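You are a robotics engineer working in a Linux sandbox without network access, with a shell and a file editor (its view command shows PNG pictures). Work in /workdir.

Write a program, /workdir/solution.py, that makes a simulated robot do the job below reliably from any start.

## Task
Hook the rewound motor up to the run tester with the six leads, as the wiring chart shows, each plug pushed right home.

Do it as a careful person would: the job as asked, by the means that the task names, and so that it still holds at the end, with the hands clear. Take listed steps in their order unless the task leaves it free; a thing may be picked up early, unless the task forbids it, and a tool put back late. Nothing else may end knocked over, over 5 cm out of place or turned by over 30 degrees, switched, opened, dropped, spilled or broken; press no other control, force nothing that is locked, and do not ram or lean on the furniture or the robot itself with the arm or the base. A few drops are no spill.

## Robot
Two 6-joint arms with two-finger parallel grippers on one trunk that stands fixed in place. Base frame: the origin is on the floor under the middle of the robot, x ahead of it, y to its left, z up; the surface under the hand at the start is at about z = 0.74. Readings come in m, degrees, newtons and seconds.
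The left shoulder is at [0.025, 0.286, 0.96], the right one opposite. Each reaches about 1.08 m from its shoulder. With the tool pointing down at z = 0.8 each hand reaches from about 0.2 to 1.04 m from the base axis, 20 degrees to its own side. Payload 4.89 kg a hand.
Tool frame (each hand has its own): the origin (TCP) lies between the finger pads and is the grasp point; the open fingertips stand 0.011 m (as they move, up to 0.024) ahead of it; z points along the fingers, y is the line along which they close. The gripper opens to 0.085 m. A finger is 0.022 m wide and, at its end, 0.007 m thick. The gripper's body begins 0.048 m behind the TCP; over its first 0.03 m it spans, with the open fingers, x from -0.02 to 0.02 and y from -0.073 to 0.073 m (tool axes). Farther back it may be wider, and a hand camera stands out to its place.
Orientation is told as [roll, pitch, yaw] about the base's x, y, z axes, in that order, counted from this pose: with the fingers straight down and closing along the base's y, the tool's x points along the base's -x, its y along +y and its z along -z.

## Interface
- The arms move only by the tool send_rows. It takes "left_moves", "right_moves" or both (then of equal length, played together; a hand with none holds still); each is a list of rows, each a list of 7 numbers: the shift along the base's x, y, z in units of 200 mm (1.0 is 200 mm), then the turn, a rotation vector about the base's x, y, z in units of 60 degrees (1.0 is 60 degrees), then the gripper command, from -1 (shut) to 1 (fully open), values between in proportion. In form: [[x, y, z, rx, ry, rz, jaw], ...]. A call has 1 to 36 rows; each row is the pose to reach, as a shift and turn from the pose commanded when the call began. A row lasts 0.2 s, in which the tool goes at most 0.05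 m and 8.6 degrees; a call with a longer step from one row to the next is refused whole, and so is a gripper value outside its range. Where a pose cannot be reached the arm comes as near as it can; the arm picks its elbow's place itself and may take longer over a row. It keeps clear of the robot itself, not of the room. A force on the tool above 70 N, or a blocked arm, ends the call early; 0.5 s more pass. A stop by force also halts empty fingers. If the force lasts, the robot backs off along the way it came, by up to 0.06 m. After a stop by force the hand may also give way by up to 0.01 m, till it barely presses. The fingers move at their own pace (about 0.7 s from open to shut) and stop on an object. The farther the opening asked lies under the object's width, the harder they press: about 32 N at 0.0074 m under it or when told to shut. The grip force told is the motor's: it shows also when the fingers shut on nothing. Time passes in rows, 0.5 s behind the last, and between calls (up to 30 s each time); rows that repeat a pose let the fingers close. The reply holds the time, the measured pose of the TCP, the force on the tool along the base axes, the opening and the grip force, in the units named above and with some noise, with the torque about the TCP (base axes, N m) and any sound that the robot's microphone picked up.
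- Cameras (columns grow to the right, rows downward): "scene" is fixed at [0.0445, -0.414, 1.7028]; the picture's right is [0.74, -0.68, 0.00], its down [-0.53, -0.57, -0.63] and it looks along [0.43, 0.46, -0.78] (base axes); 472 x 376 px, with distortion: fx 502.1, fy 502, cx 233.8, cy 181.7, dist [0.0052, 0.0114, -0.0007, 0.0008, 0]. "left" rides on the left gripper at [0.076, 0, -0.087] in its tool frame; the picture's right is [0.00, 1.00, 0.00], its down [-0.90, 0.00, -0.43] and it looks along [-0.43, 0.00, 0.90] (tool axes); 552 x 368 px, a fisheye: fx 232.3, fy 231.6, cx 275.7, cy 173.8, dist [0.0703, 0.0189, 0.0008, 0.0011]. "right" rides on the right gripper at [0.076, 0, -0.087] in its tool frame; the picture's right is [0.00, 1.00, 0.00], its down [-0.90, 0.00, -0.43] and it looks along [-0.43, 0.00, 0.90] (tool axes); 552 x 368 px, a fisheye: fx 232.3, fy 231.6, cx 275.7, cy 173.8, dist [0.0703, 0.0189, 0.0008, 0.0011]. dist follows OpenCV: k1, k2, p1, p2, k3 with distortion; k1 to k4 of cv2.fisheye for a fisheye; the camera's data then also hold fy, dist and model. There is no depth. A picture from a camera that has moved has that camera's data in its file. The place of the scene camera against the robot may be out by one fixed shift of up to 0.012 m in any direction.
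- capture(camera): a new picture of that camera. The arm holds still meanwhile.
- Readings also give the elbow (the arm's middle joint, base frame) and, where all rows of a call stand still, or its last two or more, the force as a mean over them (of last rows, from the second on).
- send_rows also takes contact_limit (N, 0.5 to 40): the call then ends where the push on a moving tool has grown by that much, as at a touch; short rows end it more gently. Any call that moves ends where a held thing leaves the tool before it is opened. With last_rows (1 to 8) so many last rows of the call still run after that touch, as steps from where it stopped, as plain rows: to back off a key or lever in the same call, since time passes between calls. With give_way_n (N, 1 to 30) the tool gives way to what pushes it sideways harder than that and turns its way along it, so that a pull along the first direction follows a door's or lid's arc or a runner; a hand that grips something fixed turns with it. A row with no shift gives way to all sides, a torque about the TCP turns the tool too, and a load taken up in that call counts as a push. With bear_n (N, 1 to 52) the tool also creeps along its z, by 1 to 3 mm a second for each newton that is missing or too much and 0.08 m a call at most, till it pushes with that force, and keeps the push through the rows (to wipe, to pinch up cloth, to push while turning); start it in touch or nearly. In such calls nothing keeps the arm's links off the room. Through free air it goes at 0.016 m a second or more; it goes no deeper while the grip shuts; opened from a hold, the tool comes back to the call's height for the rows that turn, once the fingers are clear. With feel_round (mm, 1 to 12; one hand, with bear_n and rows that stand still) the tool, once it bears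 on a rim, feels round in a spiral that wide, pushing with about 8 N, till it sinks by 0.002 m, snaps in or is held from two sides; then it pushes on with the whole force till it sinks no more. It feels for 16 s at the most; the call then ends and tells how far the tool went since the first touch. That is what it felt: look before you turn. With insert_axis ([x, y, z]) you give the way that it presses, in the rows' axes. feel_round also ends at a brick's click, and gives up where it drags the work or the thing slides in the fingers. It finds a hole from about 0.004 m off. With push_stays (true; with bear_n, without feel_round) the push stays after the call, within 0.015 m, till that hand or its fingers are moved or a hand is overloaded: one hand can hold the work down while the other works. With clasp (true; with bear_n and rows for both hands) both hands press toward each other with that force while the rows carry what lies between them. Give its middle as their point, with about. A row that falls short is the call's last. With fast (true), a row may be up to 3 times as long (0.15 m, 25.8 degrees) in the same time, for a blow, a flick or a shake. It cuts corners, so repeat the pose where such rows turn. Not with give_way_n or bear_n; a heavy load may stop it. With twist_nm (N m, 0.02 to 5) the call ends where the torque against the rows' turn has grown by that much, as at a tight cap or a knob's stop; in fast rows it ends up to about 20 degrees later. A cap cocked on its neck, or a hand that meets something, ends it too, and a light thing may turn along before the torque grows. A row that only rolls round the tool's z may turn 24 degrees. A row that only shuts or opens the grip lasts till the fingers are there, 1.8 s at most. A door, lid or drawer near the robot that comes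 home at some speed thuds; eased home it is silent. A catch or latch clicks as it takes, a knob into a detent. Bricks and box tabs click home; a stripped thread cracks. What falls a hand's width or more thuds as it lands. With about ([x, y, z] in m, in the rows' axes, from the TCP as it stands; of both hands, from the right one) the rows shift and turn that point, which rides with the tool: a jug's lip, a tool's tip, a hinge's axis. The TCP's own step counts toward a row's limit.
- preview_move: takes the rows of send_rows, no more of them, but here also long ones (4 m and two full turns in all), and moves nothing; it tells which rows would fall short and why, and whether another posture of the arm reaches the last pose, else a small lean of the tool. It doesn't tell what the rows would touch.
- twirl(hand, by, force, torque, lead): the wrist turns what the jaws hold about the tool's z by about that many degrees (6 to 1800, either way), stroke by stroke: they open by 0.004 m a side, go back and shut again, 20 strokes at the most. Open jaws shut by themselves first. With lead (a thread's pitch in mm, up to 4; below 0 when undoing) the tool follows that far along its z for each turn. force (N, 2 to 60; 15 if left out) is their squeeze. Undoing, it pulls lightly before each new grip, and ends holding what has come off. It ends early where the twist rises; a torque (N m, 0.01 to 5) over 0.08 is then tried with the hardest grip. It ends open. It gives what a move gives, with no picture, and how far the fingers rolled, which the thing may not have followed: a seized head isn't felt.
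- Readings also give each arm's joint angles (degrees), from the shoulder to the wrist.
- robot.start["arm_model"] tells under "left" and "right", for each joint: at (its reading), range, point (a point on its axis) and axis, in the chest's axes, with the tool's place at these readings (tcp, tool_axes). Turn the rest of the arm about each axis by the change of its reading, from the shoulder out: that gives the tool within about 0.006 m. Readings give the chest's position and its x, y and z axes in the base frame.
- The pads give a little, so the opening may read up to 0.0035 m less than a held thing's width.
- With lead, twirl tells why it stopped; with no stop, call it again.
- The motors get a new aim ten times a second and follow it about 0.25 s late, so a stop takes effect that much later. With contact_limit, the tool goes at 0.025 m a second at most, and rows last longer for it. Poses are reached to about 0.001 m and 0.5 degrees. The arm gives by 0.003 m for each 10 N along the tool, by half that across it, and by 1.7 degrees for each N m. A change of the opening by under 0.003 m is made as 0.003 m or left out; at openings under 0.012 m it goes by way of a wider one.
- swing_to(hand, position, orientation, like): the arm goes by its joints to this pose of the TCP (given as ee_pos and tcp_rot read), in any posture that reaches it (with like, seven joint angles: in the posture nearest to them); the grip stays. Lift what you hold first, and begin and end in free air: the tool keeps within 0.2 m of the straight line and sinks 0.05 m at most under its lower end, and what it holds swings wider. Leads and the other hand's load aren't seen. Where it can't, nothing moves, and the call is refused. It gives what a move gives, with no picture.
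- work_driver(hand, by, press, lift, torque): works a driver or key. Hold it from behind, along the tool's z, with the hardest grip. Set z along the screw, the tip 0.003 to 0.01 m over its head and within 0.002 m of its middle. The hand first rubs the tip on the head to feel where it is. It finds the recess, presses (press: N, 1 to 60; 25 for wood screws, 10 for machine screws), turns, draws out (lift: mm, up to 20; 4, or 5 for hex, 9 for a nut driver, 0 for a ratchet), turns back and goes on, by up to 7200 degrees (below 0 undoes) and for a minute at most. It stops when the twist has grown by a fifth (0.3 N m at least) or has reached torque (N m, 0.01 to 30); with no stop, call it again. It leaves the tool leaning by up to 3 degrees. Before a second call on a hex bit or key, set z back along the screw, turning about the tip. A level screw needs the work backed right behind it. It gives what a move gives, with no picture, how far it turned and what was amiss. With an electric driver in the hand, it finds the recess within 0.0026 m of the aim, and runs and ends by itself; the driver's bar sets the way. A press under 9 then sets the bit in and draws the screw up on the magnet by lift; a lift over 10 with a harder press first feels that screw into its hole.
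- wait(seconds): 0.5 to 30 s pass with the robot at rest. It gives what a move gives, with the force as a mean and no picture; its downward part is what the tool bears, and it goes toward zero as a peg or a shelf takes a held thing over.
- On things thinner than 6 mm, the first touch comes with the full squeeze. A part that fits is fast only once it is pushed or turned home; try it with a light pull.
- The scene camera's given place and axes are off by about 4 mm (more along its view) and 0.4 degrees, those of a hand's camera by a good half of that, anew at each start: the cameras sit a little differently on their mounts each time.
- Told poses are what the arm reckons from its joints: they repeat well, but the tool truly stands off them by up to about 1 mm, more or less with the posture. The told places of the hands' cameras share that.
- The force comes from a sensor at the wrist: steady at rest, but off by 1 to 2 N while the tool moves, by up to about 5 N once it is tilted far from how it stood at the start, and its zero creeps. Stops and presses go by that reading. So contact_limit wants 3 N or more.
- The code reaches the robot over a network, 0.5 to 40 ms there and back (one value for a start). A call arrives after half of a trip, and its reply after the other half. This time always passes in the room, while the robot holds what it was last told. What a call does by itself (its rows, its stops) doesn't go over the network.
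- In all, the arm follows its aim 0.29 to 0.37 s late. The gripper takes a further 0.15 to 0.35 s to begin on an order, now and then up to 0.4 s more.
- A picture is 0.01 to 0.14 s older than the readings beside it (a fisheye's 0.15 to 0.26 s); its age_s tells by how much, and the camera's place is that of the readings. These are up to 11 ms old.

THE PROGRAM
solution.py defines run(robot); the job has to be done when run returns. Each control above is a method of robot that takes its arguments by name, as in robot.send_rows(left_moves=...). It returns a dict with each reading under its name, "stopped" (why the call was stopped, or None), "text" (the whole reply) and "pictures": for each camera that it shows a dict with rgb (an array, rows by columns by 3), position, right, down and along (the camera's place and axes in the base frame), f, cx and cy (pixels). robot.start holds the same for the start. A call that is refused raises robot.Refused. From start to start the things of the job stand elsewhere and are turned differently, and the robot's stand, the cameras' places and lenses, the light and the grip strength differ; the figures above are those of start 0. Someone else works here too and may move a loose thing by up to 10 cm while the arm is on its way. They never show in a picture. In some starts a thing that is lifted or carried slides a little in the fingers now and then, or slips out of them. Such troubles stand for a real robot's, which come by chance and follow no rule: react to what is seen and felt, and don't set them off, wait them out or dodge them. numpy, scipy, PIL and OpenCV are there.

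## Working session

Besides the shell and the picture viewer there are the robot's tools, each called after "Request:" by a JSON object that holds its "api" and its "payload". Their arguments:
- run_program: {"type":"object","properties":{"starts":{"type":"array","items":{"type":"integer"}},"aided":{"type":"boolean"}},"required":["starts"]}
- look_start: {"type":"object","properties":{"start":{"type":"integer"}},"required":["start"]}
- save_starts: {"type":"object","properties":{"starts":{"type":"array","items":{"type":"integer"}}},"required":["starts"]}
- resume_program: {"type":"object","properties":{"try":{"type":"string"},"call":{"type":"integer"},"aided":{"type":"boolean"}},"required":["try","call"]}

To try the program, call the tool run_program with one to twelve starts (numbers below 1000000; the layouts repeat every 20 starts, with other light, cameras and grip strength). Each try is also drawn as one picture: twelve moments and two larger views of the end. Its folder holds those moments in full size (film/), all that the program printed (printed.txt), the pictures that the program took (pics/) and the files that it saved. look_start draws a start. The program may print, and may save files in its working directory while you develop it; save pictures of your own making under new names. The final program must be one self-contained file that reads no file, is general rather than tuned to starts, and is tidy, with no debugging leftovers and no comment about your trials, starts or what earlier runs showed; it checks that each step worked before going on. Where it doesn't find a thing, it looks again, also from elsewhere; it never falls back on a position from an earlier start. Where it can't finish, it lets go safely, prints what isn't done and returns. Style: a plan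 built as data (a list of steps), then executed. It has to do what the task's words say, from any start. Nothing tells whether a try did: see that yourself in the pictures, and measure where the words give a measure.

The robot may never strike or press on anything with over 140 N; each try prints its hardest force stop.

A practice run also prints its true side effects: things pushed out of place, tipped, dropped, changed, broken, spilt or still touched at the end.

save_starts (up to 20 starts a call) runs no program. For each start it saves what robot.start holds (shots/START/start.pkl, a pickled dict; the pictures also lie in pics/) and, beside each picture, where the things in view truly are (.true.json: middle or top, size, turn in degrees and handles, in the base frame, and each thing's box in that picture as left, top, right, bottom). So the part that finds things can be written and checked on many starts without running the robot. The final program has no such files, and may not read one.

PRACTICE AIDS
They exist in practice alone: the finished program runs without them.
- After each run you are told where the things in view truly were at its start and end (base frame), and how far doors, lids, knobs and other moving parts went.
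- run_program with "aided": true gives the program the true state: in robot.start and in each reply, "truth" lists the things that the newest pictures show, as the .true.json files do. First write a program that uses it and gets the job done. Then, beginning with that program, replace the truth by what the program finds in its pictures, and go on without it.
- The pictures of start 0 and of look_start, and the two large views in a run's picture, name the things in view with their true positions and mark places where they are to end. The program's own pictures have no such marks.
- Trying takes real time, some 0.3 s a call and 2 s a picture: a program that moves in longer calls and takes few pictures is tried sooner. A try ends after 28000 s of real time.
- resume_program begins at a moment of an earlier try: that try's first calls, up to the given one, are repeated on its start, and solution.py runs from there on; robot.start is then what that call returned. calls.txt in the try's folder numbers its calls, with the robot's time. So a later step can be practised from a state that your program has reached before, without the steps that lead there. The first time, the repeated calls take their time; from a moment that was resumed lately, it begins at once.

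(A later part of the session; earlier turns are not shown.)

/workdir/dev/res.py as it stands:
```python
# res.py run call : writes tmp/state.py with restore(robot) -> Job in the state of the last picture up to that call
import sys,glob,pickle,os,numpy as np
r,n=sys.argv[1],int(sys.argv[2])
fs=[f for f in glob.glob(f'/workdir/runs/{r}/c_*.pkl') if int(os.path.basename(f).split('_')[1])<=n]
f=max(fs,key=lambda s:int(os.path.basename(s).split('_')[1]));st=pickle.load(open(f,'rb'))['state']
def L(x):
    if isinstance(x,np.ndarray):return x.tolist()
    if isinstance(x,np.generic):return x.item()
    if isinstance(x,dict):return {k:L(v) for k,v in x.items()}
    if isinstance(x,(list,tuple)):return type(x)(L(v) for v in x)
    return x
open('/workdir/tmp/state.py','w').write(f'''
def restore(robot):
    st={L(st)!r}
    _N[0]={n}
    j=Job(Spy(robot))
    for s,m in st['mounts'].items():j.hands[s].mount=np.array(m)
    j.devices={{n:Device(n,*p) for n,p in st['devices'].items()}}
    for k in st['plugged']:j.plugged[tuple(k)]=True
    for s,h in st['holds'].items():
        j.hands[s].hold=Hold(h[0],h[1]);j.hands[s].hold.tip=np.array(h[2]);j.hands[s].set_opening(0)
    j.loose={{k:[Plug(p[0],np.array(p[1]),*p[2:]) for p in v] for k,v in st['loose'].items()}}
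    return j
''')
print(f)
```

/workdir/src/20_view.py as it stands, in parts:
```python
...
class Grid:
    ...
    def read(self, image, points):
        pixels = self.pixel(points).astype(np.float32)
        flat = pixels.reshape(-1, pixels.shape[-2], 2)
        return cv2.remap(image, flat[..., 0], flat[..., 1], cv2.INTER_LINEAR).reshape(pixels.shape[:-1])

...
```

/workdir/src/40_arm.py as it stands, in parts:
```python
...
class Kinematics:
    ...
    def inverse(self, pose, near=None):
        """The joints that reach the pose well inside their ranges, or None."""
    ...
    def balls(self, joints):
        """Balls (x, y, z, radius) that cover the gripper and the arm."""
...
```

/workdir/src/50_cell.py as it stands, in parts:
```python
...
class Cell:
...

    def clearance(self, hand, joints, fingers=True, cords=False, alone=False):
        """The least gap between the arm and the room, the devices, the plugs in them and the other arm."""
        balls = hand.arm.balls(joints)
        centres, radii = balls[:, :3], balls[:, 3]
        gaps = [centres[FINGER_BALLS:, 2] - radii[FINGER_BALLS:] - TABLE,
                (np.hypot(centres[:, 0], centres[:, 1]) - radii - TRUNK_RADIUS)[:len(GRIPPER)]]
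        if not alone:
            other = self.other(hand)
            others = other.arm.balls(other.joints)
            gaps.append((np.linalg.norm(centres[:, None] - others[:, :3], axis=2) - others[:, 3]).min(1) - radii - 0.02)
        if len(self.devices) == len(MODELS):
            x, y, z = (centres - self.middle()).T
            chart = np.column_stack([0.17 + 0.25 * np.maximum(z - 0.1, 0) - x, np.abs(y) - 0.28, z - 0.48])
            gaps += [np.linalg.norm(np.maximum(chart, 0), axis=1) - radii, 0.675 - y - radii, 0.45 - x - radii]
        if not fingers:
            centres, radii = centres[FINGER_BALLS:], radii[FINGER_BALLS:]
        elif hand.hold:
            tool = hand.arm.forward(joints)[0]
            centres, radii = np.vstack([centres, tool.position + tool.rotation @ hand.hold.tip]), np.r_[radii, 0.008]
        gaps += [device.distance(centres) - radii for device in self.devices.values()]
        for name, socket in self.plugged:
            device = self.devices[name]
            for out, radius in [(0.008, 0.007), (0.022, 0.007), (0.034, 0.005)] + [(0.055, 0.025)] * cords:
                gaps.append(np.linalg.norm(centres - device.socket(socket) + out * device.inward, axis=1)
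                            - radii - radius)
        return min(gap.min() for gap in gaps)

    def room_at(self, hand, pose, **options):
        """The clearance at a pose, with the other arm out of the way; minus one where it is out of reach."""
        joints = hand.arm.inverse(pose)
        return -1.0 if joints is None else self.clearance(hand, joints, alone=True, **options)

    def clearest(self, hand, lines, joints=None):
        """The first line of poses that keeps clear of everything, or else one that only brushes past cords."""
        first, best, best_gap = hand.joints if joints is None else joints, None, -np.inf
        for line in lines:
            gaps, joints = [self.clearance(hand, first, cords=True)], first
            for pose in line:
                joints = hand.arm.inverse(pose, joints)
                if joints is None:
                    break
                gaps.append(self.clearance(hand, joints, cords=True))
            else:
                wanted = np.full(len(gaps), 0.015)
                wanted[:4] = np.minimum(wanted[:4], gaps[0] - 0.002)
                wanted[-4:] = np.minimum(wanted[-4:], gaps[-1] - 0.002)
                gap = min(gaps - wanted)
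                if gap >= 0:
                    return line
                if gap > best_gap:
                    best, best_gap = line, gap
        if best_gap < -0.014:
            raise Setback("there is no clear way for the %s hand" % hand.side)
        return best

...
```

View /workdir/tmp/lay.png

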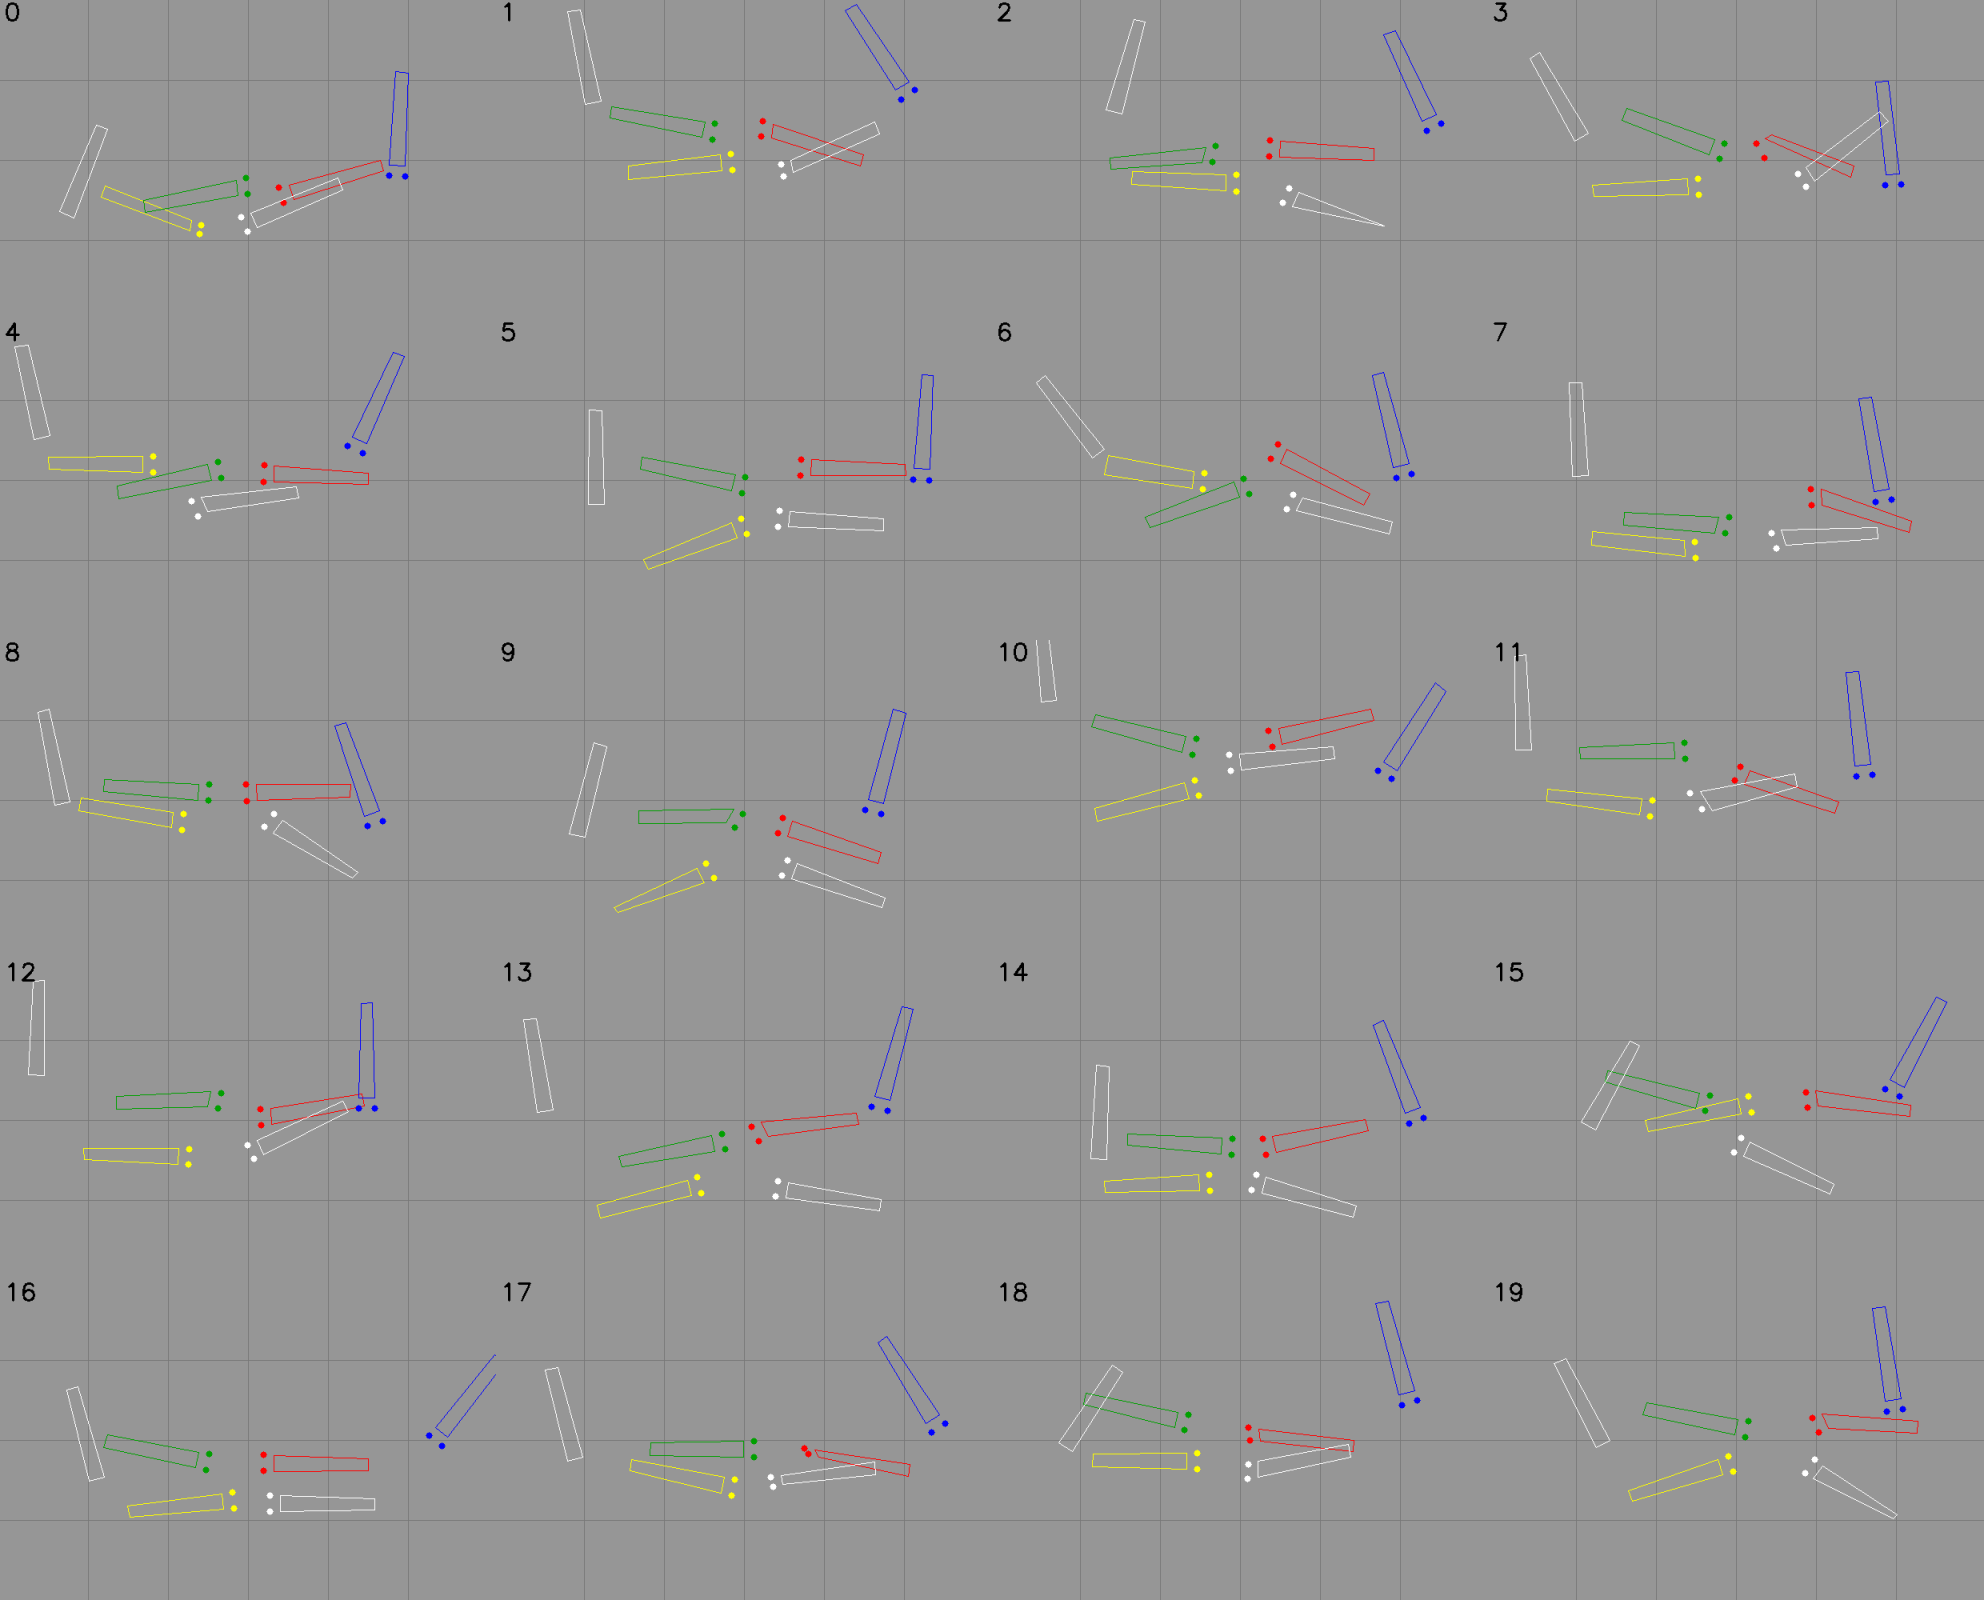

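```bash
cd /workdir; grep -h "feel_round" runs/0*/log.txt | sed -E 's/.*\} //; s/[-0-9.]+/N/g' | sort | uniq -c | sort -rn | head; grep -h "push_stays" runs/0*/log.txt | cut -c1-330 | head -3; python - <<'E'
import pickle,numpy as np
L=pickle.load(open('/workdir/tmp/lay.pkl','rb'))
np.set_printoptions(precision=2,suppress=True)
for s in L:
    m,t=L[s][0]['motor'],L[s][0]['tester'];print(s,'mid',(m+t)[:2]/2,'m-t',(m-t)[:2],'yaw',round(m[2]),round(t[2]), len(L[s][1]) if len(L[s])>1 else '')
print(type(L[0][1]), str(L[0][1])[:300])
s=pickle.load(open('/workdir/shots/0/start.pkl','rb'));print(s['arm_model']['right']['range'])
E
```

```text
     13 ['the left tool went since the first touch: [N, N, N]', 'stopped in row N (left hand): it sank and bears again, or is held from two sides; the commanded pose is now the measured one']
     10 ['the right tool went since the first touch: [N, N, N]', 'stopped in row N (right hand): it sank and bears again, or is held from two sides; the commanded pose is now the measured one']
      7 ['the left tool went since the first touch: [N, N, N]']
      1 ['the right tool went since the first touch: [N, N, N]']
      1 ['the left tool went since the first touch: [N, N, N]', 'heard: snap', 'stopped in row N (left hand): it sank and bears again, or is held from two sides; the commanded pose is now the measured one']
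0 mid [0.53 0.05] m-t [0.03 0.27] yaw -5 13 6
1 mid [ 0.69 -0.02] m-t [0.05 0.26] yaw 13 3 6
2 mid [ 0.62 -0.05] m-t [0.05 0.28] yaw -3 12 6
3 mid [ 0.66 -0.  ] m-t [0.05 0.26] yaw -6 -5 6
4 mid [0.65 0.09] m-t [0.09 0.25] yaw 12 -5 6
5 mid [ 0.6  -0.05] m-t [0.02 0.26] yaw -8 -2 6
6 mid [ 0.66 -0.05] m-t [0.05 0.26] yaw 2 -4 6
7 mid [ 0.56 -0.01] m-t [0.02 0.28] yaw -18 -4 6
8 mid [0.62 0.03] m-t [0.03 0.25] yaw 5 -2 6
9 mid [0.53 0.05] m-t [0.05 0.26] yaw 7 3 6
10 mid [0.75 0.03] m-t [0.02 0.25] yaw -4 2 6
11 mid [0.69 0.08] m-t [0.11 0.26] yaw -2 2 6
12 mid [0.66 0.09] m-t [0.03 0.27] yaw 3 -8 6
13 mid [0.55 0.04] m-t [0.03 0.25] yaw 1 -8 6
14 mid [ 0.53 -0.  ] m-t [0.06 0.27] yaw 10 10 6
15 mid [ 0.66 -0.02] m-t [0.03 0.26] yaw 1 2 6
16 mid [0.61 0.09] m-t [-0.02  0.04] yaw 7 9 6
17 mid [0.58 0.01] m-t [0.05 0.26] yaw -7 -13 6
18 mid [0.7  0.15] m-t [-0.05  0.03] yaw 5 15 6
19 mid [ 0.65 -0.06] m-t [0.06 0.25] yaw 9 -10 6
<class 'dict'> {'red': [('red', array([ 0.39, -0.09,  0.75]), np.float64(105.75), 0.9560884697810892), ('red', array([ 0.43, -0.08,  0.75]), np.float64(106.5), 0.9577617988361341)], 'yellow': [('yellow', array([0.34, 0.12, 0.75]), np.float64(-117.75), 0.9648749728170721), ('yellow', array([0.32, 0.12, 0.75]), np.f
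[[-170.0, 170.0], [-95.0, 112.0], [0.0, 0.0], [2.0, 164.0], [-66.0, 273.0], [-170.0, 170.0], [-175.0, 175.0]]
```

```bash
cd /workdir; python - <<'E'
import re
p='src/50_cell.py';s=open(p).read()
s=s.replace('''    def clearance(self, hand, joints, fingers=True, cords=False, alone=False):
        """The least gap between the arm and the room, the devices, the plugs in them and the other arm."""''','''    def clearance(self, hand, joints, others=None, fingers=True, cords=False):
        """The least gap between the arm and the room, the devices, the plugs in them and the other arm's balls."""''')
s=s.replace('''        if not alone:
            other = self.other(hand)
            others = other.arm.balls(other.joints)
            gaps.append''','''        if others is not None:
            gaps.append''')
s=s.replace('''    def room_at(self, hand, pose, **options):
        """The clearance at a pose, with the other arm out of the way; minus one where it is out of reach."""
        joints = hand.arm.inverse(pose)
        return -1.0 if joints is None else self.clearance(hand, joints, alone=True, **options)
''','''    def room_at(self, hand, *poses, **options):
        """The least clearance at a few poses close together; minus one where one of them is out of reach."""
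        joints, room = None, np.inf
        for pose in poses:
            joints = hand.arm.inverse(pose, joints)
            if joints is None:
                return -1.0
            room = min(room, self.clearance(hand, joints, **options))
        return room
''')
s=s.replace('''    def clearest(self, hand, lines, joints=None):
        """The first line of poses that keeps clear of everything, or else one that only brushes past cords."""
        first, best, best_gap = hand.joints if joints is None else joints, None, -np.inf
        for line in lines:
            gaps, joints = [self.clearance(hand, first, cords=True)], first
''','''    def clearest(self, hand, lines):
        """The first line of poses that keeps clear of everything, or else one that only brushes past cords."""
        other = self.other(hand)
        others, best, best_gap = other.arm.balls(other.joints), None, -np.inf
        for line in lines:
            gaps, joints = [self.clearance(hand, hand.joints, others, cords=True)], hand.joints
''')
s=s.replace('gaps.append(self.clearance(hand, joints, cords=True))','gaps.append(self.clearance(hand, joints, others, cords=True))')
open(p,'w').write(s)
for p in ['dev/res.py']:
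    s=open(p).read().replace("j.plugged[tuple(k)]=True","j.plugged.add(tuple(k))");open(p,'w').write(s)
E
python - <<'E'
import json
t=json.load(open('/workdir/shots/16/pics/000_scene.true.json'))['things']
for x in t: print(str(x)[:260])
E
```

```text
{'name': 'red lead', 'centre': [0.441, -0.188, 0.742], 'corners': [[0.422, -0.064, 0.746], [0.424, -0.301, 0.742], [0.453, -0.3, 0.742], [0.462, -0.065, 0.746]], 'top_z': 0.746, 'box': [238, 169, 319, 200]}
{'name': 'red plug', 'centre': [0.423, -0.038, 0.746], 'size': [0.012, 0.012, 0.054], 'yaw': 179.0, 'tilt': 90, 'foot_top_z': [0.74, 0.752], 'box': [223, 198, 241, 205]}
{'name': 'red plug', 'centre': [0.463, -0.039, 0.746], 'size': [0.012, 0.012, 0.054], 'yaw': 0.0, 'tilt': 90, 'foot_top_z': [0.74, 0.752], 'box': [220, 186, 238, 192]}
{'name': 'yellow lead', 'centre': [0.334, 0.187, 0.742], 'corners': [[0.308, 0.296, 0.742], [0.327, 0.062, 0.746], [0.366, 0.066, 0.746], [0.336, 0.301, 0.742]], 'top_z': 0.746, 'box': [123, 229, 206, 271]}
{'name': 'yellow plug', 'centre': [0.369, 0.04, 0.746], 'size': [0.012, 0.012, 0.054], 'yaw': 6.0, 'tilt': 90, 'foot_top_z': [0.74, 0.752], 'box': [201, 222, 219, 231]}
{'name': 'yellow plug', 'centre': [0.329, 0.036, 0.746], 'size': [0.012, 0.012, 0.054], 'yaw': -173.0, 'tilt': 90, 'foot_top_z': [0.74, 0.752], 'box': [206, 236, 224, 243]}
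{'name': 'blue lead', 'centre': [0.617, -0.559, 0.742], 'corners': [[0.507, -0.499, 0.746], [0.692, -0.64, 0.742], [0.714, -0.616, 0.742], [0.531, -0.468, 0.746]], 'top_z': 0.746, 'box': [362, 66, 401, 137]}
{'name': 'blue plug', 'centre': [0.486, -0.484, 0.746], 'size': [0.012, 0.012, 0.054], 'yaw': -148.0, 'tilt': 90, 'foot_top_z': [0.74, 0.752], 'box': [368, 137, 375, 153]}
{'name': 'blue plug', 'centre': [0.511, -0.452, 0.746], 'size': [0.012, 0.012, 0.054], 'yaw': 53.0, 'tilt': 90, 'foot_top_z': [0.74, 0.752], 'box': [355, 132, 363, 148]}
{'name': 'green lead', 'centre': [0.475, 0.249, 0.742], 'corners': [[0.431, 0.131, 0.746], [0.47, 0.123, 0.746], [0.513, 0.352, 0.742], [0.482, 0.361, 0.742]], 'top_z': 0.746, 'box': [92, 199, 174, 219]}
{'name': 'green plug', 'centre': [0.465, 0.098, 0.746], 'size': [0.012, 0.012, 0.054], 'yaw': -11.0, 'tilt': 90, 'foot_top_z': [0.74, 0.752], 'box': [174, 197, 192, 202]}
{'name': 'green plug', 'centre': [0.426, 0.105, 0.746], 'size': [0.012, 0.012, 0.054], 'yaw': 170.0, 'tilt': 90, 'foot_top_z': [0.74, 0.752], 'box': [174, 211, 193, 215]}
{'name': 'white lead', 'centre': [0.34, -0.204, 0.742], 'corners': [[0.321, -0.08, 0.746], [0.326, -0.317, 0.742], [0.354, -0.316, 0.742], [0.361, -0.08, 0.746]], 'top_z': 0.746, 'box': [251, 200, 334, 233]}
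{'name': 'white plug', 'centre': [0.321, -0.054, 0.746], 'size': [0.012, 0.012, 0.054], 'yaw': 180.0, 'tilt': 90, 'foot_top_z': [0.74, 0.752], 'box': [237, 232, 255, 237]}
{'name': 'white plug', 'centre': [0.361, -0.054, 0.746], 'size': [0.012, 0.012, 0.054], 'yaw': 1.0, 'tilt': 90, 'foot_top_z': [0.74, 0.752], 'box': [234, 217, 252, 224]}
{'name': 'white lead', 'centre': [0.521, 0.411, 0.742], 'corners': [[0.396, 0.398, 0.746], [0.406, 0.359, 0.746], [0.634, 0.426, 0.742], [0.625, 0.454, 0.742]], 'top_z': 0.746, 'box': [53, 172, 99, 247]}
```

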